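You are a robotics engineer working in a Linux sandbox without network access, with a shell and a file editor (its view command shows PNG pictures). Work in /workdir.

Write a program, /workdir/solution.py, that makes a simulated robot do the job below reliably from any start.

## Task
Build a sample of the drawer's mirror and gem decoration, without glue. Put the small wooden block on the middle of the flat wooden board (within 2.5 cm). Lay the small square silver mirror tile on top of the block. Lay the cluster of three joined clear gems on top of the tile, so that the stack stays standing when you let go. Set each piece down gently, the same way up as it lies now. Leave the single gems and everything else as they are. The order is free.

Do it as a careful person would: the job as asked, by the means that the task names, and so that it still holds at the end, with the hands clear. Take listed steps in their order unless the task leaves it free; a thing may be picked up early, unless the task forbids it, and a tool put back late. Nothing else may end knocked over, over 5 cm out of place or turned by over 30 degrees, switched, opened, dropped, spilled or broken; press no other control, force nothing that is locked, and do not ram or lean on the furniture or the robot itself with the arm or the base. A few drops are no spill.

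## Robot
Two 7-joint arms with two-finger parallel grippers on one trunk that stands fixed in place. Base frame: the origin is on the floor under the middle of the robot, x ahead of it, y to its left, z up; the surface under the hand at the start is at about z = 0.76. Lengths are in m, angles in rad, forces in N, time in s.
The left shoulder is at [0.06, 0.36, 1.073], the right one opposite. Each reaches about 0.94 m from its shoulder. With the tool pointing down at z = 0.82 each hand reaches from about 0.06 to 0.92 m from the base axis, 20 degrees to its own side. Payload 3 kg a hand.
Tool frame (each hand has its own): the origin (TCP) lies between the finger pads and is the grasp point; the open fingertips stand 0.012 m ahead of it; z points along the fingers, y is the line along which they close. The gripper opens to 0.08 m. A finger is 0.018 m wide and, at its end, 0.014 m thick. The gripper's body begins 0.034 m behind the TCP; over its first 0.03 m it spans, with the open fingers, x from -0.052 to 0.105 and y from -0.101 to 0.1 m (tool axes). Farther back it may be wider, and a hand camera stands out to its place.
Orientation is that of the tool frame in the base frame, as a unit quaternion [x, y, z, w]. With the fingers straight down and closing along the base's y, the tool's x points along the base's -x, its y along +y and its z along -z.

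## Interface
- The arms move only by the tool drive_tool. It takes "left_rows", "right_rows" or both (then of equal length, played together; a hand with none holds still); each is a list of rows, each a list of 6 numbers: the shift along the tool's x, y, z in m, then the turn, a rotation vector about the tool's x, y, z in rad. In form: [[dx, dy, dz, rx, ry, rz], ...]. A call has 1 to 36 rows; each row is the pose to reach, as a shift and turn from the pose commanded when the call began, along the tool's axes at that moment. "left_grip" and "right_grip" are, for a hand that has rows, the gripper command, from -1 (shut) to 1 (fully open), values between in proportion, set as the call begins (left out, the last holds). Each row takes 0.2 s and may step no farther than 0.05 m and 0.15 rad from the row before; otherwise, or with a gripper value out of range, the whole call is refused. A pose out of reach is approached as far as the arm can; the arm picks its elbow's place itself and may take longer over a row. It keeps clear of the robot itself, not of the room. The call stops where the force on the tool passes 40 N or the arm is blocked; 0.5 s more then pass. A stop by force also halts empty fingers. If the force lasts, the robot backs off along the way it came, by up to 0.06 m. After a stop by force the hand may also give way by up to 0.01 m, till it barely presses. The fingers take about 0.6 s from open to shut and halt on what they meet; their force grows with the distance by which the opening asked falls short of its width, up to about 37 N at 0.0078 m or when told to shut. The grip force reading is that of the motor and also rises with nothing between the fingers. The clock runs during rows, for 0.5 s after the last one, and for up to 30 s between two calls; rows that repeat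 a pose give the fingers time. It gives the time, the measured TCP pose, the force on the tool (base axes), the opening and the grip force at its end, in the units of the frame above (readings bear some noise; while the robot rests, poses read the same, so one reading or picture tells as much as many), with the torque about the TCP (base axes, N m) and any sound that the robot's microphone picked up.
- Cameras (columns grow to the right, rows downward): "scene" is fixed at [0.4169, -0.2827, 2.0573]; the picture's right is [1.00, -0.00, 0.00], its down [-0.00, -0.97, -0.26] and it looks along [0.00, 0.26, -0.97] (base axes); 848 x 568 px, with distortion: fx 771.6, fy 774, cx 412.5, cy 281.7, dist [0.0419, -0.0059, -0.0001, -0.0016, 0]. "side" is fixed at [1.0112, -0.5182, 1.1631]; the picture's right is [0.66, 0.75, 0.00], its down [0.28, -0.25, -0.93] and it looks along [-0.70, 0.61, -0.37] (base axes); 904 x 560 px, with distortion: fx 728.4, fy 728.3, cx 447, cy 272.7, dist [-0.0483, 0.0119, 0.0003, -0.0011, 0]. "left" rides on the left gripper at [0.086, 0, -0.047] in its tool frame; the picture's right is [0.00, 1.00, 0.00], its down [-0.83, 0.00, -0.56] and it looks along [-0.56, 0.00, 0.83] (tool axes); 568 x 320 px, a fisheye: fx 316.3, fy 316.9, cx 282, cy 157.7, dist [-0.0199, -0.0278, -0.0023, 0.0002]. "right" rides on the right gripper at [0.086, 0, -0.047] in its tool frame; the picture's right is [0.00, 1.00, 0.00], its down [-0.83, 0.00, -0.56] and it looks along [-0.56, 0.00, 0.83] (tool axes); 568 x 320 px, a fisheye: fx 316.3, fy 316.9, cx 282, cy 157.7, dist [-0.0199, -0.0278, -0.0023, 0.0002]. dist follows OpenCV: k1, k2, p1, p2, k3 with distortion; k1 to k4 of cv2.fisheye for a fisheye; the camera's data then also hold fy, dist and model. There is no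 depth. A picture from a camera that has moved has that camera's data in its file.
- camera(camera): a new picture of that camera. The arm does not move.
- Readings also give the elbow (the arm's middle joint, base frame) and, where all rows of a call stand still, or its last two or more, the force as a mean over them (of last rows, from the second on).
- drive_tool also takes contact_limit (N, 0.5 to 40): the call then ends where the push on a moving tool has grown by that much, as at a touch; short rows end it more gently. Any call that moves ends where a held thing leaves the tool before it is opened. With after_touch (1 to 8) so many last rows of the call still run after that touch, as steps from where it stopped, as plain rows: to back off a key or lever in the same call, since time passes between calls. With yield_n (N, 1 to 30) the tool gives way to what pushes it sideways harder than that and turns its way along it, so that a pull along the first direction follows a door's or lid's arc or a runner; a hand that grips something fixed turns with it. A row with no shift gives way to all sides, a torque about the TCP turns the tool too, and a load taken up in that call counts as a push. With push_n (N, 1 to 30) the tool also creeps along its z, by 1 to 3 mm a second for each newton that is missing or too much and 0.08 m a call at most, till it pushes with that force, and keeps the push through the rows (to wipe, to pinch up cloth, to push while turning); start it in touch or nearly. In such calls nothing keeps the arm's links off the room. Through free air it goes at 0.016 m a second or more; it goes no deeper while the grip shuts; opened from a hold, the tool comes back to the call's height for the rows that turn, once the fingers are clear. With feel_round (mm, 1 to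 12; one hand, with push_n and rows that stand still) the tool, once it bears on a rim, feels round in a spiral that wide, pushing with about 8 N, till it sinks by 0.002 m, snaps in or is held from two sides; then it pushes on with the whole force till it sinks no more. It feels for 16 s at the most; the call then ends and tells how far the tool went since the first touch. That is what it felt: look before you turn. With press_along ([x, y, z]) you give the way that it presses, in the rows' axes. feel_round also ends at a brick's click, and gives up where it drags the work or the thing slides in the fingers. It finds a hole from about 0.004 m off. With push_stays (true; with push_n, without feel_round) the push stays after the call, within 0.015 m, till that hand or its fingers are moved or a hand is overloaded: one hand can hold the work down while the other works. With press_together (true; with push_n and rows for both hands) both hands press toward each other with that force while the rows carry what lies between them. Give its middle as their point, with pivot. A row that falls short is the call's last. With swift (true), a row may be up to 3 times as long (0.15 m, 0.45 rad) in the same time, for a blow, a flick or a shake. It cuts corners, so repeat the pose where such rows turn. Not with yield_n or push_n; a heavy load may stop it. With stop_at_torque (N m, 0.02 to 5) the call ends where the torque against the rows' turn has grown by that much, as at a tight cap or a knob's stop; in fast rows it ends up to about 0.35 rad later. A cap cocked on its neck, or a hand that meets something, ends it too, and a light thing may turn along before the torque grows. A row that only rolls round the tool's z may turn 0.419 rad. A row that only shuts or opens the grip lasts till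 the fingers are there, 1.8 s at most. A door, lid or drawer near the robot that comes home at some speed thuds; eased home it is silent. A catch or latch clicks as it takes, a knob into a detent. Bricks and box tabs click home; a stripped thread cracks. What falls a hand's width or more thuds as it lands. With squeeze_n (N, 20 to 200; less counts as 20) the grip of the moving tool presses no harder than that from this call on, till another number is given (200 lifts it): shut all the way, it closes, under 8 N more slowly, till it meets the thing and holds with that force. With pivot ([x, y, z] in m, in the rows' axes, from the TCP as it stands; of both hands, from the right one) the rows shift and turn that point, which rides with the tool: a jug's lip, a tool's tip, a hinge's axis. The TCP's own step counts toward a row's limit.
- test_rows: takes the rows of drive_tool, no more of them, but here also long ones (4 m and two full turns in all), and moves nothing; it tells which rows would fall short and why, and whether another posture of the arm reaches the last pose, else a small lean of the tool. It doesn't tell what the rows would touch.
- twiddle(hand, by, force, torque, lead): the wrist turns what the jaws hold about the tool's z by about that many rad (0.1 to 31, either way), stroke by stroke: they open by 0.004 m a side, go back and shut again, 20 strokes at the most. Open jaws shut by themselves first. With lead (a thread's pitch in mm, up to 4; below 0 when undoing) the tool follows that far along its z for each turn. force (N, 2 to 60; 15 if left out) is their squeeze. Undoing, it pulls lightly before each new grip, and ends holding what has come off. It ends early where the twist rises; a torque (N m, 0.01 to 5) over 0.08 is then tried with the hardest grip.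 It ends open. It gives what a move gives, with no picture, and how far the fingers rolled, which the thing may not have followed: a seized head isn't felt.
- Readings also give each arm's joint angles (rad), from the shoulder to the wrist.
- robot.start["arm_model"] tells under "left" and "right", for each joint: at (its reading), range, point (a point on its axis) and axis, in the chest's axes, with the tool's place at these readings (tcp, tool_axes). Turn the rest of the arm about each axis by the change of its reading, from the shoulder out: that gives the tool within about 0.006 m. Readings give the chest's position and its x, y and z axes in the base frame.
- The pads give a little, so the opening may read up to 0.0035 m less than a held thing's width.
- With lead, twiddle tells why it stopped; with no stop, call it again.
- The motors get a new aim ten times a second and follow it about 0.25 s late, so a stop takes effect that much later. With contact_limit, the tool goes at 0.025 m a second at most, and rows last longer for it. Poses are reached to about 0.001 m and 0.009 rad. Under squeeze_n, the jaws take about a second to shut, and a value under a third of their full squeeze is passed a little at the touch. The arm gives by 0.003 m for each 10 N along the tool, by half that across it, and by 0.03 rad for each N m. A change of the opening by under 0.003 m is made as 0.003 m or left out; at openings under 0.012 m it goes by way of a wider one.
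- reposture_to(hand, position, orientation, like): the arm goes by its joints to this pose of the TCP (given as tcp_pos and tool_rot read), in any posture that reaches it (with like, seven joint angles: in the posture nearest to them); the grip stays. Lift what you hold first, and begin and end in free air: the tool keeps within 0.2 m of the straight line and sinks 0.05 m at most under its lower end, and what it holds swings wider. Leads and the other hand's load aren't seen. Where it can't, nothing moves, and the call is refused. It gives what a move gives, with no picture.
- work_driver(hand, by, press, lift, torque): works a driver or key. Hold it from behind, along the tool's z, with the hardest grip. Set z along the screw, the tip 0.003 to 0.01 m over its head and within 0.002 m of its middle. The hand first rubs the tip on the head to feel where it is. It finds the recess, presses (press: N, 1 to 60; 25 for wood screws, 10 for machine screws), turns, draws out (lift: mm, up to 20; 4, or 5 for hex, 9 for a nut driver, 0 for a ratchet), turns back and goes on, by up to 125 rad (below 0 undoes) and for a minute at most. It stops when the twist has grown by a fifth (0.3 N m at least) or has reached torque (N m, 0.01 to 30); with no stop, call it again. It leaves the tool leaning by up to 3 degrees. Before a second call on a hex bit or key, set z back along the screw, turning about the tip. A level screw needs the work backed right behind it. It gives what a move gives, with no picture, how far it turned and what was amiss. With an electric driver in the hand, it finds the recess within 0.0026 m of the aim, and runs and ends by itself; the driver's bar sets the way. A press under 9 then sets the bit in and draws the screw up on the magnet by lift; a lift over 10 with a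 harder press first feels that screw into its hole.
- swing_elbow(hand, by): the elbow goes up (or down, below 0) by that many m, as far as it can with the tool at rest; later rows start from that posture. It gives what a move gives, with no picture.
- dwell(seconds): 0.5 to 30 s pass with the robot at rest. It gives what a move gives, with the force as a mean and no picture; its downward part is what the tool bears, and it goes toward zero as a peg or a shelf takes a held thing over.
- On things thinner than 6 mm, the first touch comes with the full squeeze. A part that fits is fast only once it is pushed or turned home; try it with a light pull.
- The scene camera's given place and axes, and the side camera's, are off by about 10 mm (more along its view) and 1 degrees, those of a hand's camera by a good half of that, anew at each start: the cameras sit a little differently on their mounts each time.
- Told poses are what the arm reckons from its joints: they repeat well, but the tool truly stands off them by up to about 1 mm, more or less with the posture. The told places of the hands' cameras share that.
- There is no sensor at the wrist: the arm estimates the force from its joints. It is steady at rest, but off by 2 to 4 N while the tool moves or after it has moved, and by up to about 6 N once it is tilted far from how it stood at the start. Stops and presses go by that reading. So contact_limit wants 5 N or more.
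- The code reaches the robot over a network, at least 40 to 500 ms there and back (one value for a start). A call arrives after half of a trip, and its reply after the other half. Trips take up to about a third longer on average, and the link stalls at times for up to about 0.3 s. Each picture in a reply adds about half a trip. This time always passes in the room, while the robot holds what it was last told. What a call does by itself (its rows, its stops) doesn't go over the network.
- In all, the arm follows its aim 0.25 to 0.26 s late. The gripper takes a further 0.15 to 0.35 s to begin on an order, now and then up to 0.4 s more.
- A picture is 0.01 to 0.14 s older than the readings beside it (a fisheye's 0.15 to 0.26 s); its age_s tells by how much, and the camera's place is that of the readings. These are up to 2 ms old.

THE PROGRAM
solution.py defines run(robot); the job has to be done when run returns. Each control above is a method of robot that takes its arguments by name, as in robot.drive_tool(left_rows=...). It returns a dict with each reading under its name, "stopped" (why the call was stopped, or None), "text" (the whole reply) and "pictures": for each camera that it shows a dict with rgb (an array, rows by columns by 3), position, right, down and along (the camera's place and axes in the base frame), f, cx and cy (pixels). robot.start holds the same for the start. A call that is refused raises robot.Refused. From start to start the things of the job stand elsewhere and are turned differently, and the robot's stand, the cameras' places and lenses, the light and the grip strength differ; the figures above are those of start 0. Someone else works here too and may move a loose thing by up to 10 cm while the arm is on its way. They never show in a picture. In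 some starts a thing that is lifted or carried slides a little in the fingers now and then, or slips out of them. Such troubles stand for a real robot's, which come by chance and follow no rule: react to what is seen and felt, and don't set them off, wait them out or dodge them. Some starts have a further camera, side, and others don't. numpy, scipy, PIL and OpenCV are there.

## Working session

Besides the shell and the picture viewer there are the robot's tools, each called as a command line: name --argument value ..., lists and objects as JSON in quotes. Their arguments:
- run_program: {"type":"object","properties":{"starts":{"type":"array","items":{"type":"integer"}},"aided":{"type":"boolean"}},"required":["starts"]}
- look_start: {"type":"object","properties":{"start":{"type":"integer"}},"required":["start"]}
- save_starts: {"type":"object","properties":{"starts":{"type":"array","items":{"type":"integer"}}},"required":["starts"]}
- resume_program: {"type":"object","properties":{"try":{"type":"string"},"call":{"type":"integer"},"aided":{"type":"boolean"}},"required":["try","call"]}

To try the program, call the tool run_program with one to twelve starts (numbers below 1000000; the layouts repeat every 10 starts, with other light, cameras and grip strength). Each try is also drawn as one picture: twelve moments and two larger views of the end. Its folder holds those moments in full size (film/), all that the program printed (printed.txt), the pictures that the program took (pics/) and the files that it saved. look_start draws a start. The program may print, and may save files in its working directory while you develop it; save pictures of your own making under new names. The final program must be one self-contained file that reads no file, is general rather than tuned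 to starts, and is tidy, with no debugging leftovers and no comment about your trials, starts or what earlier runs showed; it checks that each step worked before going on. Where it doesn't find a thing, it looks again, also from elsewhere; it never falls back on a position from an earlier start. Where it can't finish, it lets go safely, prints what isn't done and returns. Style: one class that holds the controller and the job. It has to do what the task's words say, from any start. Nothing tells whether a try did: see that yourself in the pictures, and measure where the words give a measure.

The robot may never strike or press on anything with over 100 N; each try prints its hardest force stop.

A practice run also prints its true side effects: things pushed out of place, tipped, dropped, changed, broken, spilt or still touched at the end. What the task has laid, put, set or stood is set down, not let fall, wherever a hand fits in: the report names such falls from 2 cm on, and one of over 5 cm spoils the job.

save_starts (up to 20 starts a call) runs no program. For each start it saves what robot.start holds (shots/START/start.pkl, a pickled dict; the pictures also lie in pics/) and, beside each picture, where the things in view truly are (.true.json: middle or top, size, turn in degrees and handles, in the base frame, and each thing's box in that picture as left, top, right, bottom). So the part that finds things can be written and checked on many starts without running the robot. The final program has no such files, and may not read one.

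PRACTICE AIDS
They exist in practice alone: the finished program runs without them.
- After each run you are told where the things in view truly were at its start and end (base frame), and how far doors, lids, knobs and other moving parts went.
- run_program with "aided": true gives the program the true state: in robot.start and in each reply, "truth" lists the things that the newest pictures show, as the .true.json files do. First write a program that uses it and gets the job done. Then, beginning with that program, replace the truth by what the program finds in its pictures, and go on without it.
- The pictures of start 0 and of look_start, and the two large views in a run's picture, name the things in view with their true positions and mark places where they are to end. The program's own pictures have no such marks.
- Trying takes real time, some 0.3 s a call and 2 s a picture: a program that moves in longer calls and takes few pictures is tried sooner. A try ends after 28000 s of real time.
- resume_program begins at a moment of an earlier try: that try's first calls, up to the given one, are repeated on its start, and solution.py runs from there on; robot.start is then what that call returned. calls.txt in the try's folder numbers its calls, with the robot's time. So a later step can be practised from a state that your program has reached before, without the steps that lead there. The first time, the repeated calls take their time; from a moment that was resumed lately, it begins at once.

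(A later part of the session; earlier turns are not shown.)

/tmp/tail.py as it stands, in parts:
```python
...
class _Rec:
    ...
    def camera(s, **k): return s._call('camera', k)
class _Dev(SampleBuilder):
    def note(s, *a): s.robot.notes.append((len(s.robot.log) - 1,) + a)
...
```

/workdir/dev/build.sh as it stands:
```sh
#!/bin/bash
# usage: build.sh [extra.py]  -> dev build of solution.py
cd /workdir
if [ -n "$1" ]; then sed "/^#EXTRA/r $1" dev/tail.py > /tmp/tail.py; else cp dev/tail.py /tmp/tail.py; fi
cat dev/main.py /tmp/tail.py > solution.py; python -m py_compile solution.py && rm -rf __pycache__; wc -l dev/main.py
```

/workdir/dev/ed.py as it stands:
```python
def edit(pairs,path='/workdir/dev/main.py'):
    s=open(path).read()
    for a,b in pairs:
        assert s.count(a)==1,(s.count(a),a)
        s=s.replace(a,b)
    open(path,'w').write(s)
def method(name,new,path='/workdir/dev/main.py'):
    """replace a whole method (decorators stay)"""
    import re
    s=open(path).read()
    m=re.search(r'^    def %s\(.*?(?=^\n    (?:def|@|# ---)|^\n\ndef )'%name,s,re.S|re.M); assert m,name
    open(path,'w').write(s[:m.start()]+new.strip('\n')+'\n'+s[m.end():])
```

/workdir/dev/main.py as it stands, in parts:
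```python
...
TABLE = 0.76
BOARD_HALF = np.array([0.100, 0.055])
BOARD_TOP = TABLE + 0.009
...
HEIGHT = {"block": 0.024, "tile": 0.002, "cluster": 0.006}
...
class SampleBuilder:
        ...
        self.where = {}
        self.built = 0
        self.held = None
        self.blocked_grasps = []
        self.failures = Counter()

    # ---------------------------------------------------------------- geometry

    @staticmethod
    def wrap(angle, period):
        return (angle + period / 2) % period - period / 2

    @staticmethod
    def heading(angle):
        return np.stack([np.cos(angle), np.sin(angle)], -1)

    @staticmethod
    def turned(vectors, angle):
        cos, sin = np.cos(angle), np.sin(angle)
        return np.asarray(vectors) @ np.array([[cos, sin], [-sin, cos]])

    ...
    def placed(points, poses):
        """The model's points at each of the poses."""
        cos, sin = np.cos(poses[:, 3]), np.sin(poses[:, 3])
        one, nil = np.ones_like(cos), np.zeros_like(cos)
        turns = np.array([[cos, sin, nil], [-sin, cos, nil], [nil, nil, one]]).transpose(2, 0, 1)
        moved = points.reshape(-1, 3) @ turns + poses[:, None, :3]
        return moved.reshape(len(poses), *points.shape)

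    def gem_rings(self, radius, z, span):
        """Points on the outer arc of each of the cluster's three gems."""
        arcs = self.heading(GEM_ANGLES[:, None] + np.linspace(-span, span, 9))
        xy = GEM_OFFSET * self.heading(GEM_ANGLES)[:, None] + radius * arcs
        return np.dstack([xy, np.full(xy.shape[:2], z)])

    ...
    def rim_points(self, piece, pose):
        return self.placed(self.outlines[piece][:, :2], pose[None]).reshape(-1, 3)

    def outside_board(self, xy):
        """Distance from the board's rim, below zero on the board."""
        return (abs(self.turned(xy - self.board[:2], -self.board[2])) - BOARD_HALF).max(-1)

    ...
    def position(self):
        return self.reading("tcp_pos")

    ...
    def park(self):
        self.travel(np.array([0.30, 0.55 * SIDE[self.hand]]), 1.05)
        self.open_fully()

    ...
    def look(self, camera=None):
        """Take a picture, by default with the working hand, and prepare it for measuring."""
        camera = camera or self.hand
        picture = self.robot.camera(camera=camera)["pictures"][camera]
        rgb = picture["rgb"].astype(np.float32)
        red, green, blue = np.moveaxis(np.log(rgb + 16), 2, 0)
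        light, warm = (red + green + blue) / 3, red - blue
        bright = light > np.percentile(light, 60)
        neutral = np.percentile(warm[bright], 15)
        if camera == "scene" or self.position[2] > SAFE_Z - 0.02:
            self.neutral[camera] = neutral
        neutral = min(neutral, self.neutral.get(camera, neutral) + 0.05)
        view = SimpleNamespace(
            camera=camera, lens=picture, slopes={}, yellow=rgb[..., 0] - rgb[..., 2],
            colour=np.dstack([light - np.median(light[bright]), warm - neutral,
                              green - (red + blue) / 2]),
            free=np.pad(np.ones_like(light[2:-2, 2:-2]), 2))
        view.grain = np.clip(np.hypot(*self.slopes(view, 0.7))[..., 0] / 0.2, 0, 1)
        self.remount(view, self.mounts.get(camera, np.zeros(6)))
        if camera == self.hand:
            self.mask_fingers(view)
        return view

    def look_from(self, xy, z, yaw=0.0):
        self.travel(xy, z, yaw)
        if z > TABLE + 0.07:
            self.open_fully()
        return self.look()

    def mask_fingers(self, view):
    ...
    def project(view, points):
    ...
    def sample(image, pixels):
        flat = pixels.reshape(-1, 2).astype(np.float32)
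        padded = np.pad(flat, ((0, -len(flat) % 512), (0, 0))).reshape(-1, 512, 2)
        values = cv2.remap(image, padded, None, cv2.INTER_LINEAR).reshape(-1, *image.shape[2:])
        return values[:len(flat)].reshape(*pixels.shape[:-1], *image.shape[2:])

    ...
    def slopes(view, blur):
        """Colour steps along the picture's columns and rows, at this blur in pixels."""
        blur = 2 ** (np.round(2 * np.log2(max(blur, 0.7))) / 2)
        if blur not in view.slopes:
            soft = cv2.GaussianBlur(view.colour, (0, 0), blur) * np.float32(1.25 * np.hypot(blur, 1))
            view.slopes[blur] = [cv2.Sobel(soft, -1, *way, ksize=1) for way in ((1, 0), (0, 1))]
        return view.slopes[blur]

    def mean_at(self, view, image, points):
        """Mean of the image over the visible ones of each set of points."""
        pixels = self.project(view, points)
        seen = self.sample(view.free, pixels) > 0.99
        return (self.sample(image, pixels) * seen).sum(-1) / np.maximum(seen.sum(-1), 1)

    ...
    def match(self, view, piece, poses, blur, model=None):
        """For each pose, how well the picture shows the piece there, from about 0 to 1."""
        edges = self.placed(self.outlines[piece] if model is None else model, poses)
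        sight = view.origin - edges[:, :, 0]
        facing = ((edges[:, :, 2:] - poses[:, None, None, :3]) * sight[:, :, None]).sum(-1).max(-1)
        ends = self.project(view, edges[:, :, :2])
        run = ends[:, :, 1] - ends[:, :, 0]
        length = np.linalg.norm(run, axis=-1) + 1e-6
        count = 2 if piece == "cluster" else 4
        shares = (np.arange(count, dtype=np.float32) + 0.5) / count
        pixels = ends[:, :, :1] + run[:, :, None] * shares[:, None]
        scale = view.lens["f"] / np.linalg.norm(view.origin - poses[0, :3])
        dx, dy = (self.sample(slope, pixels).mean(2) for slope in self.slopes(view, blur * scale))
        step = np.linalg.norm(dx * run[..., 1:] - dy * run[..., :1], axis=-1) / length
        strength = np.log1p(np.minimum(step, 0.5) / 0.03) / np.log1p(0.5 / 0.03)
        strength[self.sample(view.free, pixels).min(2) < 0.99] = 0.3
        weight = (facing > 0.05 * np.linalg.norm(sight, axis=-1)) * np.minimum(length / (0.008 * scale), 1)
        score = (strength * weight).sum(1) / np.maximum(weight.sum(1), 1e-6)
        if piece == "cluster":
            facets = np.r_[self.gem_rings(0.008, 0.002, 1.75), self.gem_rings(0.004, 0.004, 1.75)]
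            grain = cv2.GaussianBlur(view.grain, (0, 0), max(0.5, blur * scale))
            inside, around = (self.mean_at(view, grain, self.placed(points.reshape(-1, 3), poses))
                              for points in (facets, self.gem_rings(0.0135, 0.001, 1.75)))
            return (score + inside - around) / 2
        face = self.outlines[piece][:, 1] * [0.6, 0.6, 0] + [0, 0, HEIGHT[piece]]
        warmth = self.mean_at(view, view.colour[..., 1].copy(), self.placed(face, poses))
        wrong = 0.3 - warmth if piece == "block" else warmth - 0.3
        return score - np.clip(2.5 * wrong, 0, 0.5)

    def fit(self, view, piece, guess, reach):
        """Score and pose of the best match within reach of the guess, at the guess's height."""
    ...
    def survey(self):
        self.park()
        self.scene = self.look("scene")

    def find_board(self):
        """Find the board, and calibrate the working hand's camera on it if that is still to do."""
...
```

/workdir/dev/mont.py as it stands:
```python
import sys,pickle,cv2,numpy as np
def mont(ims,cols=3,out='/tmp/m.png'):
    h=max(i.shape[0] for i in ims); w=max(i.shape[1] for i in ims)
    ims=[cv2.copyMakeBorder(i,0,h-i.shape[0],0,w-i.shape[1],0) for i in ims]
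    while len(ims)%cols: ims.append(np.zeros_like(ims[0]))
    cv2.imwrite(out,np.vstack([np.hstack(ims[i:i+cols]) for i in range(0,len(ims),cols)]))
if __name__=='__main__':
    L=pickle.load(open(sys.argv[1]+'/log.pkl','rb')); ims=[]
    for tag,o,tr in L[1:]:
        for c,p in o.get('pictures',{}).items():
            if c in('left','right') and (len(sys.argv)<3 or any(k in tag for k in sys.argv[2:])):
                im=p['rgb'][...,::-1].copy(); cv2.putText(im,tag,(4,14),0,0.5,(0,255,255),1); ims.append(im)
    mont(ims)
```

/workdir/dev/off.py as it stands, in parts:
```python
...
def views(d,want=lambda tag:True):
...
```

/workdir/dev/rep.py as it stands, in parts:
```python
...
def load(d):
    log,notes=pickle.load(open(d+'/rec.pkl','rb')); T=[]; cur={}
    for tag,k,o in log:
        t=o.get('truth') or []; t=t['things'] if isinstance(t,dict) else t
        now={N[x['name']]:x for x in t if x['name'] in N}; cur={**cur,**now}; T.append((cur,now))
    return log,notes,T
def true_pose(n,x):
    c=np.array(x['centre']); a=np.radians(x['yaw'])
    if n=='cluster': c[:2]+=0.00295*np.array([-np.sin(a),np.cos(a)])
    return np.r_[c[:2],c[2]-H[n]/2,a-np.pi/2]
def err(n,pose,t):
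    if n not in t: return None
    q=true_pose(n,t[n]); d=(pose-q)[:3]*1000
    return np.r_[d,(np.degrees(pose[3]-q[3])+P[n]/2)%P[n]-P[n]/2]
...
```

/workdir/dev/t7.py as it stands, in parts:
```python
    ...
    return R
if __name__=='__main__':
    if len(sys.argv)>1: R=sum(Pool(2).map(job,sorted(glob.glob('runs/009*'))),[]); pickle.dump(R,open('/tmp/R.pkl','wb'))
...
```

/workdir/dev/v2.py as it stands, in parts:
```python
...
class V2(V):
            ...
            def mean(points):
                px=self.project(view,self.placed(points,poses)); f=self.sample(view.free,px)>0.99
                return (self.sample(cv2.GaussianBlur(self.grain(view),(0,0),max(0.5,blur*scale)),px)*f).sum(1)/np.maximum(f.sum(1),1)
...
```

View /tmp/m.png

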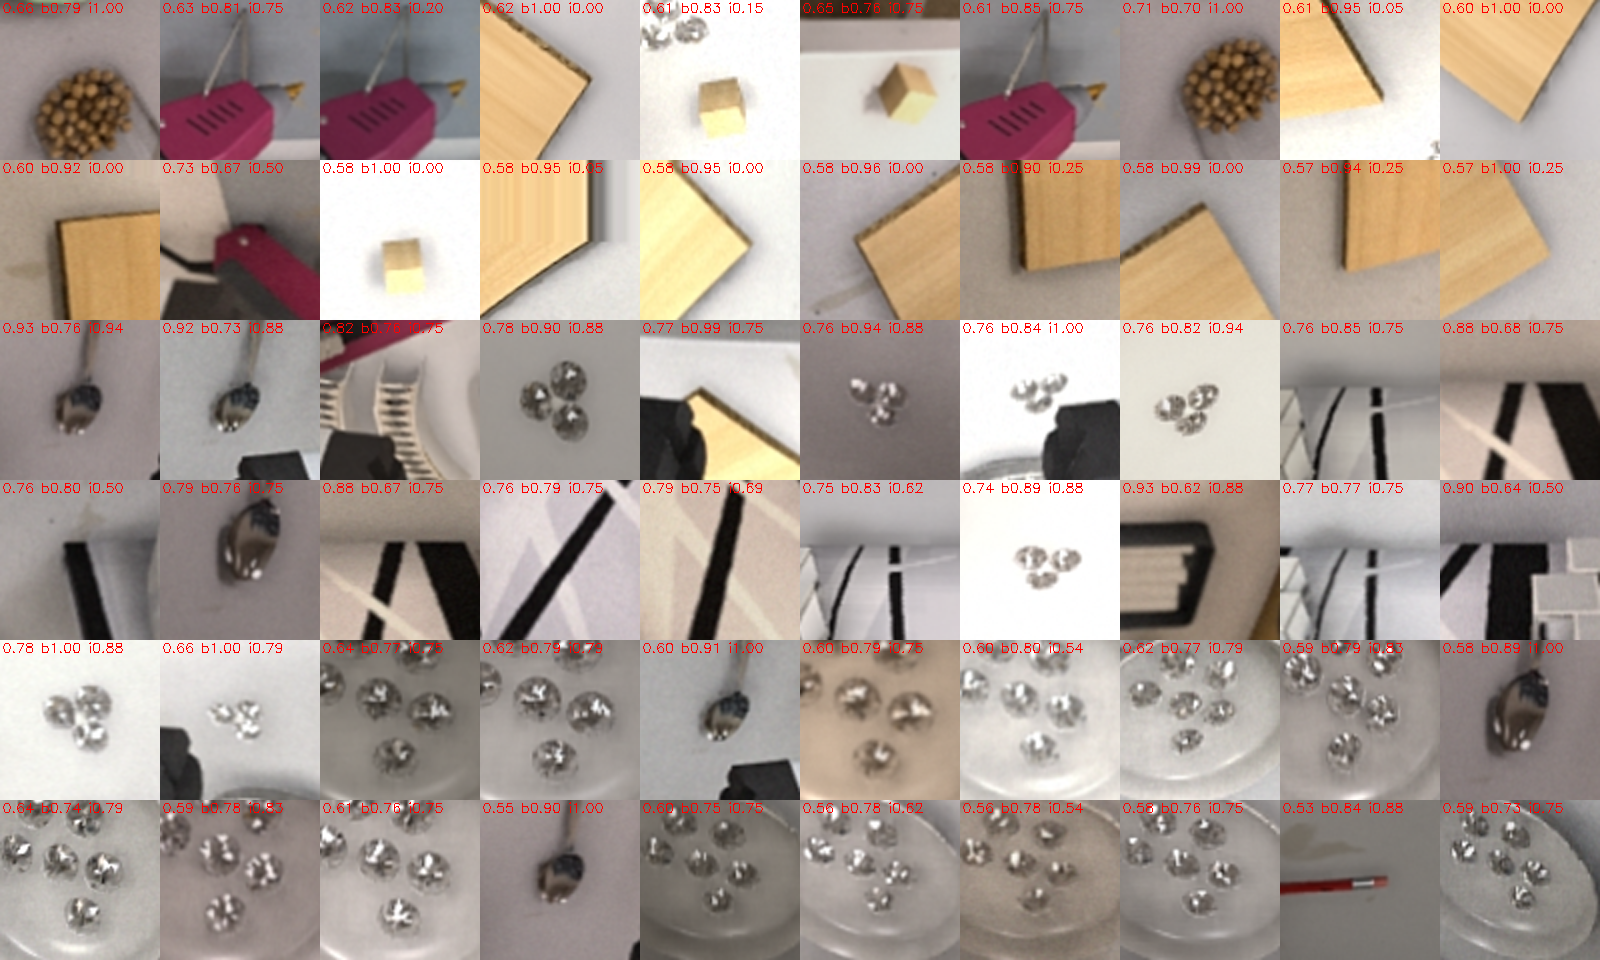

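```bash
cd /workdir; cat dev/x_sweep.py; python - <<'E'
import json,glob
for s in range(10):
    t=json.load(open(glob.glob(f'shots/{s}/pics/*scene.true.json')[0])); t=t['things'] if isinstance(t,dict) else t
    print(s,[(x['name'],[round(v,3) for v in x.get('centre',x.get('top'))[:2]]) for x in t if 'gem' not in x['name'] or 'cluster' in x['name']])
E
```

```text
    def build(s):
        s.hand='right'; s.park(); s.hand='left'; s.survey(); s.find_board()
        for hand in ('left','right'):
            if hand!=s.hand: s.park(); s.hand=hand; s.find_board()
            for x,y in ((0.30,0.13),(0.30,0.40),(0.46,0.40),(0.46,0.13),(0.62,0.13),(0.62,0.40),(0.76,0.36),(0.76,0.13)):
                try: s.sweeping(np.array([x,y*SIDE[hand]]))
                except RuntimeError as e: print(e)
        s.built=3
    def sweeping(self,xy): self.look_from(xy,SAFE_Z)
0 [('wooden block', [0.64, 0.292]), ('trial board', [0.522, 0.038]), ('mirror tile', [0.518, -0.268]), ('gem cluster', [0.452, 0.213]), ('white dish', [0.755, 0.275]), ('blue dish', [0.755, 0.425])]
1 [('wooden block', [0.539, 0.427]), ('trial board', [0.605, 0.137]), ('mirror tile', [0.493, -0.065]), ('gem cluster', [0.608, 0.257])]
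2 [('wooden block', [0.584, 0.368]), ('trial board', [0.673, 0.028]), ('mirror tile', [0.657, -0.335]), ('gem cluster', [0.748, 0.151]), ('white dish', [0.905, 0.325]), ('blue dish', [0.905, 0.475])]
3 [('wooden block', [0.636, 0.14]), ('trial board', [0.493, -0.04]), ('mirror tile', [0.44, -0.484]), ('gem cluster', [0.586, 0.114]), ('white dish', [0.755, 0.225]), ('blue dish', [0.755, 0.375])]
4 [('wooden block', [0.661, 0.171]), ('trial board', [0.616, -0.062]), ('mirror tile', [0.701, -0.425]), ('gem cluster', [0.684, 0.273]), ('glue gun switch', [0.855, -0.452]), ('glue stick', [0.855, -0.502]), ('hot glue gun', [0.855, -0.478]), ('glue gun trigger', [0.855, -0.48]), ('silicone mat', [0.855, -0.45]), ('white dish', [0.805, 0.275])]
5 [('wooden block', [0.438, 0.034]), ('trial board', [0.528, -0.058]), ('mirror tile', [0.434, -0.253]), ('gem cluster', [0.475, 0.146]), ('white dish', [0.755, 0.275]), ('glue gun switch', [0.805, -0.452]), ('glue stick', [0.805, -0.502])]
6 [('wooden block', [0.562, 0.497]), ('trial board', [0.66, 0.05]), ('mirror tile', [0.496, -0.22]), ('gem cluster', [0.504, 0.289]), ('white dish', [0.755, 0.325]), ('blue dish', [0.755, 0.475])]
7 [('wooden block', [0.58, 0.473]), ('trial board', [0.579, -0.064]), ('mirror tile', [0.468, -0.327]), ('gem cluster', [0.49, 0.17]), ('white dish', [0.755, 0.325]), ('glue gun switch', [0.805, -0.402]), ('blue dish', [0.755, 0.475])]
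8 [('wooden block', [0.319, 0.321]), ('trial board', [0.445, -0.16]), ('mirror tile', [0.378, -0.315]), ('gem cluster', [0.456, 0.261]), ('blue dish', [0.605, 0.375]), ('white dish', [0.605, 0.225])]
9 [('wooden block', [0.44, 0.295]), ('trial board', [0.571, -0.059]), ('mirror tile', [0.503, -0.212]), ('gem cluster', [0.591, 0.187]), ('white dish', [0.755, 0.275]), ('glue gun switch', [0.805, -0.452]), ('blue dish', [0.755, 0.425])]
```

```bash
cd /workdir; python - <<'E'
import pickle,numpy as np,sys
sys.path.insert(0,'dev')
from rep import load,true_pose
R=pickle.load(open('/tmp/R2.pkl','rb')); sites={}
for d in sorted({r['d'] for r in R}):
    log,notes,T=load(d); t=T[-1][0]; key=round(t['board']['centre'][0],2),round(t['board']['centre'][1],2); L=[]
    for piece in ('cluster','tile','block'):
        S=sorted([r for r in R if r['d']==d and r['piece']==piece and r['ok'] is False and 'bare' in r],key=lambda r:-(r['score']-max(0,0.8-r['bare'])-(0 if piece=='cluster' else max(0,r['in']-.25))))
        n=0
        for r in S:
            p=r['pose']
            if np.linalg.norm(p[:2]-true_pose(piece,t[piece])[:2])<0.03: continue
            if any(np.linalg.norm(p[:2]-q[1][:2])<0.015 and q[0]==piece for q in L): continue
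            if np.hypot(p[0]-.06,abs(p[1])-.36)>0.76 or p[0]<0.3: continue
            edge=t['board']['centre'][0]
            L.append((piece,[round(float(v),4) for v in p])); n+=1
            if n==(3 if piece=='cluster' else 2): break
    print(d,key,L); sites[key]=L
open('dev/x_sites.py','w').write('''    SITES=%r
    def build(s):
        s.hand='right'; s.park(); s.hand='left'; s.survey(); s.find_board()
        L=list(s.SITES[min(s.SITES,key=lambda k:np.linalg.norm(s.board[:2]-k))])
        N={'wooden block':'block','mirror tile':'tile','gem cluster':'cluster'}
        t=s.robot.camera(camera='scene')['truth']; t=t['things'] if isinstance(t,dict) else t
        L+=[(N[x['name']],x['centre'][:2]+[0.76,0]) for x in t if x['name'] in N]
        for hand in ('left','right'):
            if hand!=s.hand: s.park(); s.hand=hand; s.find_board()
            for piece,p in L:
                if (p[1]>0)!=(hand=='left'): continue
                p=np.array(p)
                for z in (0.97,0.935,):
                    try: s.site(piece,p,z)
                    except RuntimeError as e: print(e); break
                else:
                    if p[0]<s.board[0]+0.12 or piece=='cluster' and p[1]>0.22:
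                        for z in (0.90,0.86):
                            try: s.site(piece,p,z)
                            except RuntimeError as e: print(e); break
        s.built=3
    def site(self,piece,p,z):
        self.look_from(p[:2],z); self.note('site',piece,p)
'''%sites)
E
dev/build.sh dev/x_sites.py
```

```text
runs/009_start10 (0.52, 0.04) [('cluster', [0.7691, 0.2811, 0.76, 1.7911]), ('cluster', [0.4707, -0.0606, 0.76, 1.7601]), ('cluster', [0.5452, -0.0123, 0.76, 0.1596]), ('tile', [0.4361, 0.0394, 0.76, 0.0143]), ('tile', [0.4299, -0.0182, 0.76, 0.0286]), ('block', [0.4776, -0.0613, 0.769, 0.7264]), ('block', [0.6088, 0.0709, 0.769, 0.7146])]
runs/009_start11 (0.6, 0.14) [('cluster', [0.7671, 0.3285, 0.76, 1.7769]), ('cluster', [0.6935, 0.0881, 0.769, 0.8146]), ('cluster', [0.5517, 0.4189, 0.76, 0.3216]), ('tile', [0.5556, 0.4283, 0.76, 0.7574]), ('tile', [0.7207, -0.514, 0.76, -0.0143]), ('block', [0.5001, 0.1061, 0.769, 1.441]), ('block', [0.5132, 0.1841, 0.76, 1.4124])]
runs/009_start12 (0.67, 0.03) [('cluster', [0.6475, -0.0277, 0.76, 0.2191]), ('cluster', [0.5562, -0.1195, 0.76, 1.0623]), ('cluster', [0.5565, 0.131, 0.76, 1.048]), ('tile', [0.6065, -0.0191, 0.769, 0.4811]), ('tile', [0.7324, -0.0558, 0.76, 0.4073]), ('block', [0.7232, -0.0485, 0.769, 1.3696]), ('block', [0.7483, 0.0496, 0.769, 1.341])]
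runs/009_start13 (0.49, -0.04) [('cluster', [0.7673, 0.2339, 0.76, 1.834]), ('cluster', [0.5437, -0.0374, 0.76, 1.441]), ('cluster', [0.7467, 0.2093, 0.76, 0.7431]), ('tile', [0.6589, 0.1425, 0.76, 0.262]), ('tile', [0.4278, 0.056, 0.76, 1.1957]), ('block', [0.4892, 0.0645, 0.76, 0.2763]), ('block', [0.5402, -0.0229, 0.769, 0.3334])]
runs/009_start14 (0.62, -0.06) [('cluster', [0.5262, -0.0133, 0.76, 0.9741]), ('cluster', [0.6568, 0.1756, 0.76, 0.524]), ('cluster', [0.7884, 0.279, 0.76, 1.834]), ('tile', [0.7698, -0.3374, 0.76, 1.5553]), ('tile', [0.6508, 0.0078, 0.76, 1.2957]), ('block', [0.5921, 0.0434, 0.76, 0.6693]), ('block', [0.5266, -0.0208, 0.76, 0.7574])]
runs/009_start15 (0.53, -0.06) [('cluster', [0.7685, 0.2827, 0.76, 1.834]), ('cluster', [0.473, -0.1391, 0.76, 1.1076]), ('cluster', [0.7482, 0.2575, 0.76, 0.8146]), ('tile', [0.4722, 0.1416, 0.76, 0.7407]), ('tile', [0.4535, 0.0217, 0.76, 1.3386]), ('block', [0.4838, -0.1488, 0.76, 0.1]), ('block', [0.5647, 0.039, 0.76, 0.0286])]
runs/009_start16 (0.66, 0.05) [('cluster', [0.7668, 0.3286, 0.76, 1.8054]), ('cluster', [0.6028, -0.0299, 0.76, 0.8146]), ('cluster', [0.5755, 0.4843, 0.76, 1.048]), ('tile', [0.7388, 0.3125, 0.76, 0.4669]), ('tile', [0.7532, -0.331, 0.76, 1.179]), ('block', [0.5794, -0.022, 0.769, 0.2763]), ('block', [0.7341, 0.018, 0.769, 0.5383])]
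runs/009_start17 (0.58, -0.06) [('cluster', [0.7666, 0.3281, 0.76, 1.7626]), ('cluster', [0.5236, -0.0407, 0.76, 0.3359]), ('cluster', [0.5171, -0.1534, 0.76, 1.8911]), ('tile', [0.5999, 0.4778, 0.76, 1.3243]), ('tile', [0.7775, 0.3241, 0.76, 0.686]), ('block', [0.6002, 0.0353, 0.76, 0.8003]), ('block', [0.6549, -0.0121, 0.769, 0.9027])]
runs/009_start18 (0.45, -0.16) [('cluster', [0.6174, 0.2303, 0.76, 1.8769]), ('cluster', [0.7902, -0.2238, 0.76, -0.0571]), ('cluster', [0.7999, -0.4641, 0.76, 1.1194]), ('tile', [0.3167, 0.3314, 0.76, 0.5383]), ('tile', [0.7111, -0.1321, 0.76, 0.6979]), ('block', [0.4595, -0.2634, 0.76, 0.786]), ('block', [0.4009, -0.0712, 0.769, 0.686])]
runs/009_start19 (0.57, -0.06) [('cluster', [0.7676, 0.2771, 0.76, 1.834]), ('cluster', [0.7487, 0.2561, 0.76, 0.8003]), ('cluster', [0.4814, -0.0118, 0.76, 1.4124]), ('tile', [0.7208, -0.3363, 0.76, 1.5553]), ('tile', [0.7524, -0.3827, 0.76, 1.079]), ('block', [0.5729, 0.042, 0.769, 0.6693]), ('block', [0.4873, 0.0089, 0.76, 0.5097])]
954 dev/main.py
```

run_program --starts '[20,26,23,28,29]' --aided true

```text
start 20: the program ran to its end; ended at 194 s after 126 calls; force stops 0; side effects: none; picture: runs/010_start20/film.png
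truly, at the start (base frame, m): wooden block middle [0.64, 0.292, 0.772], turned 8.0 degrees; trial board middle [0.522, 0.038, 0.764], turned -137.0 degrees; mirror tile middle [0.518, -0.268, 0.761], turned 168.0 degrees; gem cluster middle [0.452, 0.213, 0.763], turned 113.0 degrees; clear gem middle [0.728, 0.263, 0.767], turned -137.0 degrees; glue gun switch middle [0.805, -0.452, 0.887], slid to 0.0 (shut 0.0, open 0.01); clear gem middle [0.736, 0.288, 0.767], turned 154.0 degrees; clear gem middle [0.749, 0.247, 0.767], turned -8.0 degrees; white dish middle [0.755, 0.275, 0.773], turned -90.0 degrees; clear gem middle [0.757, 0.271, 0.767], turned -133.0 degrees; clear gem middle [0.764, 0.293, 0.767], turned -67.0 degrees; glue stick middle [0.805, -0.502, 0.893], turned -90.0 degrees; black gem middle [0.732, 0.405, 0.767], turned 67.0 degrees; clear gem middle [0.785, 0.277, 0.767], turned -128.0 degrees; hot glue gun middle [0.805, -0.478, 0.832], turned 90.0 degrees; orange gem middle [0.73, 0.442, 0.767], turned 91.0 degrees
truly, at the end (base frame, m): wooden block middle [0.64, 0.292, 0.772], turned 8.0 degrees; trial board middle [0.522, 0.038, 0.764], turned -137.0 degrees; mirror tile middle [0.518, -0.268, 0.761], turned 168.0 degrees; gem cluster middle [0.452, 0.213, 0.763], turned 113.0 degrees
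truly, parts that move: glue gun switch slides from 0 (shut) to 10 (open) mm: 0 at the start, 0 to 0 on the way, 0 at the end; glue gun trigger slides from 0 (shut) to 14 (open) mm: -0 at the start, -0 to -0 on the way, -0 at the end
Done: block, tile and cluster stand stacked on the middle of the board.
calls 127 pics 52 cpu 6

start 26: the program ran to its end; ended at 205 s after 126 calls; force stops 0; side effects: none; picture: runs/010_start26/film.png
truly, at the start (base frame, m): wooden block middle [0.562, 0.497, 0.772], turned -118.0 degrees; trial board middle [0.66, 0.05, 0.764], turned 13.0 degrees; mirror tile middle [0.496, -0.22, 0.761], turned 26.0 degrees; gem cluster middle [0.504, 0.289, 0.763], turned -173.0 degrees
truly, at the end (base frame, m): wooden block middle [0.562, 0.497, 0.772], turned -118.0 degrees; trial board middle [0.66, 0.05, 0.764], turned 13.0 degrees; mirror tile middle [0.496, -0.22, 0.761], turned 26.0 degrees; gem cluster middle [0.504, 0.289, 0.763], turned -173.0 degrees
truly, parts that move: glue gun switch slides from 0 (shut) to 10 (open) mm: 0 at the start, 0 to 0 on the way, 0 at the end; glue gun trigger slides from 0 (shut) to 14 (open) mm: -0 at the start, -0 to -0 on the way, -0 at the end
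Done: block, tile and cluster stand stacked on the middle of the board.
calls 127 pics 52 cpu 6

start 23: the program ran to its end; ended at 176 s after 114 calls; force stops 0; side effects: none; picture: runs/010_start23/film.png
truly, at the start (base frame, m): wooden block middle [0.636, 0.14, 0.772], turned -166.0 degrees; trial board middle [0.493, -0.04, 0.764], turned -73.0 degrees; mirror tile middle [0.44, -0.484, 0.761], turned -79.0 degrees; gem cluster middle [0.586, 0.114, 0.763], turned 166.0 degrees; clear gem middle [0.728, 0.213, 0.767], turned -137.0 degrees; clear gem middle [0.749, 0.197, 0.767], turned -8.0 degrees; clear gem middle [0.736, 0.238, 0.767], turned 155.0 degrees; white dish middle [0.755, 0.225, 0.773], turned -90.0 degrees; clear gem middle [0.757, 0.221, 0.767], turned -133.0 degrees; clear gem middle [0.764, 0.243, 0.767], turned -67.0 degrees; clear gem middle [0.785, 0.227, 0.767], turned -128.0 degrees; black gem middle [0.732, 0.355, 0.767], turned 67.0 degrees; glue gun switch middle [0.805, -0.502, 0.887], slid to 0.0 (shut 0.0, open 0.01); orange gem middle [0.759, 0.359, 0.767], turned -83.0 degrees; orange gem middle [0.73, 0.392, 0.767], turned 91.0 degrees; blue dish middle [0.755, 0.375, 0.773], turned -90.0 degrees
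truly, at the end (base frame, m): wooden block middle [0.636, 0.14, 0.772], turned -166.0 degrees; trial board middle [0.493, -0.04, 0.764], turned -73.0 degrees; mirror tile middle [0.44, -0.484, 0.761], turned -79.0 degrees; gem cluster middle [0.586, 0.114, 0.763], turned 166.0 degrees
truly, parts that move: glue gun switch slides from 0 (shut) to 10 (open) mm: 0 at the start, 0 to 0 on the way, 0 at the end; glue gun trigger slides from 0 (shut) to 14 (open) mm: -0 at the start, -0 to -0 on the way, -0 at the end
Done: block, tile and cluster stand stacked on the middle of the board.
calls 115 pics 46 cpu 6

start 28: the program ran to its end; ended at 174 s after 113 calls; force stops 0; side effects: none; picture: runs/010_start28/film.png
truly, at the start (base frame, m): wooden block middle [0.319, 0.321, 0.772], turned -165.0 degrees; trial board middle [0.445, -0.16, 0.764], turned 129.0 degrees; mirror tile middle [0.378, -0.315, 0.761], turned 59.0 degrees; gem cluster middle [0.456, 0.261, 0.763], turned -35.0 degrees; clear gem middle [0.586, 0.238, 0.767], turned 154.0 degrees; white dish middle [0.605, 0.225, 0.773], turned -90.0 degrees; clear gem middle [0.614, 0.243, 0.767], turned -67.0 degrees; clear gem middle [0.578, 0.213, 0.767], turned -137.0 degrees; clear gem middle [0.607, 0.221, 0.767], turned -133.0 degrees; clear gem middle [0.599, 0.197, 0.767], turned -8.0 degrees; clear gem middle [0.635, 0.227, 0.767], turned -128.0 degrees; black gem middle [0.582, 0.355, 0.767], turned 67.0 degrees; orange gem middle [0.609, 0.359, 0.767], turned -83.0 degrees; blue dish middle [0.605, 0.375, 0.773], turned -90.0 degrees; black gem middle [0.602, 0.381, 0.767], turned -136.0 degrees; black gem middle [0.629, 0.373, 0.767], turned 165.0 degrees
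truly, at the end (base frame, m): wooden block middle [0.319, 0.321, 0.772], turned -165.0 degrees; trial board middle [0.445, -0.16, 0.764], turned 129.0 degrees; mirror tile middle [0.378, -0.315, 0.761], turned 59.0 degrees; gem cluster middle [0.456, 0.261, 0.763], turned -35.0 degrees; glue stick middle [0.655, -0.552, 0.893], turned -90.0 degrees; green dish middle [0.605, 0.525, 0.773], turned -90.0 degrees; hot glue gun middle [0.655, -0.528, 0.832], turned 90.0 degrees; orange gem middle [0.58, 0.392, 0.767], turned 91.0 degrees; glue gun trigger middle [0.655, -0.53, 0.808], slid to -0.0 (shut 0.0, open 0.014); black gem middle [0.582, 0.355, 0.767], turned 67.0 degrees; black gem middle [0.602, 0.381, 0.767], turned -136.0 degrees; blue gem middle [0.613, 0.402, 0.767], turned -90.0 degrees
truly, parts that move: glue gun switch slides from 0 (shut) to 10 (open) mm: 0 at the start, 0 to 0 on the way, 0 at the end; glue gun trigger slides from 0 (shut) to 14 (open) mm: -0 at the start, -0 to -0 on the way, -0 at the end
Done: block, tile and cluster stand stacked on the middle of the board.
calls 114 pics 46 cpu 7

start 29: the program ran to its end; ended at 199 s after 118 calls; force stops 0; side effects: none; picture: runs/010_start29/film.png
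truly, at the start (base frame, m): wooden block middle [0.44, 0.295, 0.772], turned -107.0 degrees; trial board middle [0.571, -0.059, 0.764], turned 116.0 degrees; mirror tile middle [0.503, -0.212, 0.761], turned -133.0 degrees; gem cluster middle [0.591, 0.188, 0.763], turned 100.0 degrees; glue gun switch middle [0.805, -0.452, 0.887], slid to 0.0 (shut 0.0, open 0.01); clear gem middle [0.728, 0.263, 0.767], turned -137.0 degrees; clear gem middle [0.736, 0.288, 0.767], turned 155.0 degrees; white dish middle [0.755, 0.275, 0.773], turned -90.0 degrees; clear gem middle [0.749, 0.247, 0.767], turned -8.0 degrees; clear gem middle [0.757, 0.271, 0.767], turned -133.0 degrees; black gem middle [0.732, 0.405, 0.767], turned 67.0 degrees; clear gem middle [0.764, 0.293, 0.767], turned -67.0 degrees; orange gem middle [0.73, 0.442, 0.767], turned 91.0 degrees; orange gem middle [0.759, 0.409, 0.767], turned -83.0 degrees; clear gem middle [0.785, 0.277, 0.767], turned -128.0 degrees; blue dish middle [0.755, 0.425, 0.773], turned -90.0 degrees
truly, at the end (base frame, m): wooden block middle [0.44, 0.295, 0.772], turned -107.0 degrees; trial board middle [0.571, -0.059, 0.764], turned 116.0 degrees; mirror tile middle [0.503, -0.212, 0.761], turned -133.0 degrees; gem cluster middle [0.591, 0.188, 0.763], turned 100.0 degrees
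truly, parts that move: glue gun switch slides from 0 (shut) to 10 (open) mm: 0 at the start, 0 to 0 on the way, 0 at the end; glue gun trigger slides from 0 (shut) to 14 (open) mm: -0 at the start, -0 to -0 on the way, -0 at the end
Done: block, tile and cluster stand stacked on the middle of the board.
calls 119 pics 48 cpu 6
```

```bash
cd /workdir; python - <<'E'
import sys; sys.path.insert(0,'dev')
from ed import *
edit([('''        if camera == self.hand:
            self.mask_fingers(view)
        return view
''','''        if camera == self.hand:
            self.mask_fingers(view)
        view.telling = view.free.copy()
        if self.board is not None:
            self.mask_board_rim(view)
        return view
'''),
('''    @staticmethod
    def remount(''','''    def mask_board_rim(self, view):
        """Keep the board's own edges from passing for those of a piece."""
        corners = BOARD_HALF * [(1, 1), (-1, 1), (-1, -1), (1, -1)]
        rim = np.linspace(corners, np.roll(corners, 1, 0), 20).transpose(1, 0, 2).reshape(-1, 2)
        rim = self.board[:2] + self.turned(rim, self.board[2])
        for z in np.linspace(TABLE, BOARD_TOP, 4):
            pixels = self.project(view, np.c_[rim, np.full(len(rim), z)])
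            cv2.polylines(view.telling, [np.round(pixels).astype(np.int32)], True, 0, 3)

    @staticmethod
    def remount('''),
('''strength[self.sample(view.free, pixels).min(2) < 0.99] = 0.3''','''hidden = (self.sample(view.telling, pixels) < 0.99).mean(2)
        strength += np.minimum(2 * hidden, 1) * (0.3 - strength)'''),
])
E
cat > dev/t9.py <<'E'
import sys; sys.path.insert(0,'/workdir/dev')
from off import *
cv2.setNumThreads(1)
from multiprocessing import Pool
def feats(b,v,piece,p):
    col=v.colour.copy(); br=col[...,0]>0; m=br&(col[...,1]<0.15); col[...,2]-=np.median(col[...,2][m]) if m.any() else 0
    scale=v.lens['f']/np.linalg.norm(v.origin-p[:3])
    gx,gy=b.slopes(v,1.0); g=np.sqrt((gx**2+gy**2).sum(-1)); soft=cv2.GaussianBlur(col,(0,0),1.5)
    r0={'block':.021,'tile':.021,'cluster':.026}[piece]
    xy=(p[:2]+(r0+np.linspace(0,0.014,5))[:,None,None]*b.heading(np.arange(36)*np.pi/18)).reshape(-1,2)
    px=b.project(v,np.c_[xy,np.full(len(xy),p[2])]); free=v.telling.copy()
    hull=cv2.convexHull(np.round(b.project(v,b.rim_points(piece,p))).astype(np.int32)); cv2.fillConvexPoly(free,hull,0); cv2.polylines(free,[hull],True,0,5)
    seen=b.sample(free,px)>0.99; c=b.sample(soft,px)[seen]; gg=b.sample(g,px)[seen]; onb=b.outside_board(xy)[seen]<0.003
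    tab=(abs(c[:,1]-0.03)<0.15)&(abs(c[:,2])<0.06)&(c[:,0]>-0.8)
    r={'smooth':np.mean(gg<0.12),'bare':np.mean((tab&(gg<0.12))|onb)}
    face=b.placed(b.outlines[piece][:,1]*[.6,.6,0]+[0,0,M.HEIGHT[piece]],p[None])[0]; fp=b.project(v,face)
    r['in']=np.mean(b.sample(g,fp)>0.15)
    if piece=='cluster':
        gr=cv2.GaussianBlur(v.grain,(0,0),1)
        ins=b.mean_at(v,gr,b.placed(np.concatenate([b.gem_rings(0.008,0.002,2.8),b.gem_rings(0.004,0.004,2.8)],1),p[None]))[0]
        r['weak']=ins.min()
    return r
def job(d):
    R=[]; log,notes,T=load(d); site={n[0]:n[2:] for n in notes if n[1]=='site'}
    for i,tag,b,v,t,now in views(d,lambda t:'site' in t):
        if i not in site: continue
        piece,g=site[i]; sc,p=b.fit(v,piece,g,0.009); e=err(piece,p,t); ok=bool(e is not None and np.hypot(*e[:2])<6)
        s=v.lens['f']/np.linalg.norm(v.origin-p[:3]); n=int(0.08*s); px=b.project(v,p[:3]+[0,0,M.HEIGHT[piece]/2])
        crop=cv2.resize(cv2.getRectSubPix(v.lens['rgb'],(n,n),tuple(map(float,px))),(160,160),interpolation=cv2.INTER_CUBIC)
        R.append(dict(d=d,i=i,piece=piece,ok=ok,score=sc,pose=p,crop=crop,z=round(b.position[2],2),**feats(b,v,piece,p)))
    return R
if __name__=='__main__':
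    R=sum(Pool(2).map(job,sorted(glob.glob('runs/010*'))),[]); pickle.dump(R,open('/tmp/S.pkl','wb')); ims=[]
    for piece in M.PIECES:
        for z in sorted({r['z'] for r in R})[::-1]:
            for ok in (True,False):
                S=sorted([r for r in R if r['piece']==piece and r['z']==z and r['ok']==ok],key=lambda r:r['score']*(1 if ok else -1))[:6]
                print(piece,z,ok,' '.join('%.2f(s%.2f b%.2f %s%.2f)'%(r['score'],r['smooth'],r['bare'],'w' if 'weak' in r else 'i',r.get('weak',r['in'])) for r in S))
        for ok in (True,False):
            for r in sorted([r for r in R if r['piece']==piece and r['z']<0.91 and r['ok']==ok],key=lambda r:r['score']*(1 if ok else -1))[:8]+[None]*8:
                if r is None:
                    if len(ims)%8: ims.append(np.zeros((160,160,3),np.uint8))
                    continue
                im=r['crop'][...,::-1].copy(); cv2.putText(im,'%s %.2f z%.2f'%(str(ok)[0],r['score'],r['z']),(2,12),0,0.45,(0,0,255),1); ims.append(im)
    mont(ims,8)
E
time python dev/t9.py
```

```text
block 0.97 True 0.81(s0.99 b0.94 i0.00) 0.87(s0.78 b0.73 i0.00) 0.88(s0.97 b0.97 i0.00) 0.93(s1.00 b1.00 i0.00) 0.93(s0.96 b0.96 i0.00)
block 0.97 False 0.38(s0.99 b0.99 i0.50) 0.37(s0.95 b0.96 i0.50) 0.36(s1.00 b1.00 i0.25) 0.36(s0.98 b0.98 i0.50) 0.35(s0.97 b0.98 i0.40) 0.35(s0.99 b0.99 i0.65)
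block 0.94 True 0.74(s0.98 b0.97 i0.00) 0.87(s0.81 b0.76 i0.00) 0.90(s1.00 b1.00 i0.00) 0.93(s0.97 b0.97 i0.00)
block 0.94 False 0.36(s0.98 b0.98 i0.50) 0.36(s0.99 b0.99 i0.15) 0.35(s0.99 b1.00 i0.25) 0.35(s0.99 b0.99 i0.50) 0.34(s0.99 b0.99 i0.50) 0.32(s0.99 b0.99 i0.50)
block 0.93 True 0.87(s0.99 b0.99 i0.00)
block 0.93 False 0.36(s0.98 b0.98 i0.55) 0.29(s1.00 b1.00 i0.50)
block 0.9 True 0.78(s0.99 b0.99 i0.00) 0.85(s1.00 b1.00 i0.00) 0.87(s0.84 b0.81 i0.00) 0.91(s0.96 b0.96 i0.00)
block 0.9 False 0.36(s1.00 b0.98 i0.50) 0.35(s0.99 b0.99 i0.50) 0.34(s0.98 b0.98 i0.00) 0.34(s0.98 b0.98 i0.25) 0.34(s0.98 b0.98 i0.15) 0.33(s0.96 b0.98 i0.00)
block 0.86 True 0.79(s0.99 b0.99 i0.00) 0.85(s1.00 b1.00 i0.00) 0.87(s0.85 b0.83 i0.00) 0.90(s0.98 b0.98 i0.00)
block 0.86 False 0.35(s1.00 b1.00 i0.00) 0.35(s1.00 b1.00 i0.40) 0.34(s0.97 b0.97 i0.50) 0.34(s0.99 b0.99 i0.15) 0.34(s0.98 b0.98 i0.15) 0.31(s0.99 b0.98 i0.30)
tile 0.97 True 0.47(s1.00 b1.00 i0.00) 0.79(s1.00 b1.00 i0.00) 0.81(s0.86 b0.81 i0.00) 0.87(s1.00 b1.00 i0.00) 0.99(s0.99 b0.99 i0.00)
tile 0.97 False 0.81(s0.63 b0.51 i0.00) 0.60(s0.74 b0.74 i0.38) 0.50(s0.84 b0.51 i0.06) 0.48(s0.89 b0.89 i0.38) 0.48(s0.93 b0.93 i0.00) 0.47(s0.86 b0.50 i0.25)
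tile 0.94 True 0.86(s0.99 b0.99 i0.00)
tile 0.94 False 0.53(s0.72 b0.72 i0.44) 0.49(s0.90 b0.85 i0.75) 0.45(s0.93 b0.93 i0.00) 0.41(s0.91 b0.49 i0.62) 0.39(s0.91 b0.88 i0.19) 0.37(s0.89 b0.89 i0.12)
tile 0.93 True 0.53(s1.00 b1.00 i0.00) 0.77(s0.87 b0.81 i0.00) 0.78(s1.00 b1.00 i0.00) 0.99(s1.00 b1.00 i0.00)
tile 0.93 False 0.77(s0.73 b0.59 i0.00) 0.46(s0.88 b0.50 i0.50) 0.45(s0.82 b0.66 i0.25) 0.44(s0.93 b0.91 i0.44)
tile 0.9 True 0.62(s1.00 b1.00 i0.00) 0.80(s0.86 b0.82 i0.00) 0.83(s1.00 b1.00 i0.00) 0.88(s1.00 b1.00 i0.00) 0.97(s0.99 b0.99 i0.00)
tile 0.9 False 0.53(s0.74 b0.74 i0.31) 0.44(s0.89 b0.82 i0.50) 0.43(s0.86 b0.73 i0.25) 0.42(s0.89 b0.51 i0.00) 0.41(s0.93 b0.51 i0.38) 0.36(s0.90 b0.90 i0.19)
tile 0.86 True 0.61(s1.00 b1.00 i0.00) 0.68(s1.00 b1.00 i0.00) 0.72(s1.00 b1.00 i0.00) 0.83(s0.90 b0.87 i0.00) 0.91(s1.00 b1.00 i0.00)
tile 0.86 False 0.51(s0.71 b0.71 i0.00) 0.42(s0.93 b0.81 i0.44) 0.41(s0.88 b0.76 i0.25) 0.37(s0.96 b0.54 i0.00) 0.36(s0.90 b0.56 i0.00) 0.35(s0.91 b0.89 i0.12)
cluster 0.97 True 0.59(s1.00 b1.00 w0.80) 0.68(s1.00 b1.00 w0.81) 0.72(s1.00 b1.00 w0.87) 0.73(s1.00 b1.00 w0.85) 0.75(s0.89 b0.86 w0.91)
cluster 0.97 False 0.59(s0.82 b0.82 w0.67) 0.57(s0.82 b0.82 w0.63) 0.56(s0.85 b0.85 w0.71) 0.55(s0.77 b0.77 w0.54) 0.53(s0.62 b0.58 w0.62) 0.52(s0.76 b0.76 w0.70)
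cluster 0.94 True 0.61(s1.00 b1.00 w0.75) 0.64(s1.00 b1.00 w0.81) 0.71(s1.00 b1.00 w0.87) 0.76(s0.89 b0.87 w0.90)
cluster 0.94 False 0.57(s0.81 b0.81 w0.72) 0.51(s0.84 b0.84 w0.69) 0.50(s0.87 b0.87 w0.54) 0.49(s0.81 b0.81 w0.63) 0.47(s0.65 b0.61 w0.59) 0.28(s0.98 b0.99 w0.16)
cluster 0.93 True 0.70(s1.00 b1.00 w0.86)
cluster 0.93 False 0.56(s0.84 b0.84 w0.68) 0.51(s0.84 b0.84 w0.57) 0.50(s0.81 b0.81 w0.68) 0.40(s1.00 b1.00 w0.28)
cluster 0.9 True 0.66(s1.00 b1.00 w0.82) 0.67(s1.00 b1.00 w0.83) 0.69(s1.00 b1.00 w0.83) 0.70(s1.00 b1.00 w0.84) 0.75(s0.89 b0.88 w0.87)
cluster 0.9 False 0.56(s0.81 b0.81 w0.74) 0.53(s0.84 b0.84 w0.65) 0.52(s0.82 b0.82 w0.65) 0.51(s0.80 b0.80 w0.66) 0.49(s0.82 b0.82 w0.65) 0.46(s0.83 b0.83 w0.63)
cluster 0.86 True 0.65(s1.00 b1.00 w0.76) 0.69(s1.00 b1.00 w0.78) 0.69(s1.00 b1.00 w0.79) 0.73(s1.00 b1.00 w0.83) 0.74(s0.90 b0.89 w0.91)
cluster 0.86 False 0.55(s0.84 b0.00 w0.60) 0.53(s0.81 b0.81 w0.62) 0.52(s0.77 b0.77 w0.58) 0.50(s0.84 b0.84 w0.55) 0.47(s0.87 b0.87 w0.60) 0.46(s0.84 b0.84 w0.63)
real	0m15.270s
user	0m24.592s
sys	0m0.698s
```

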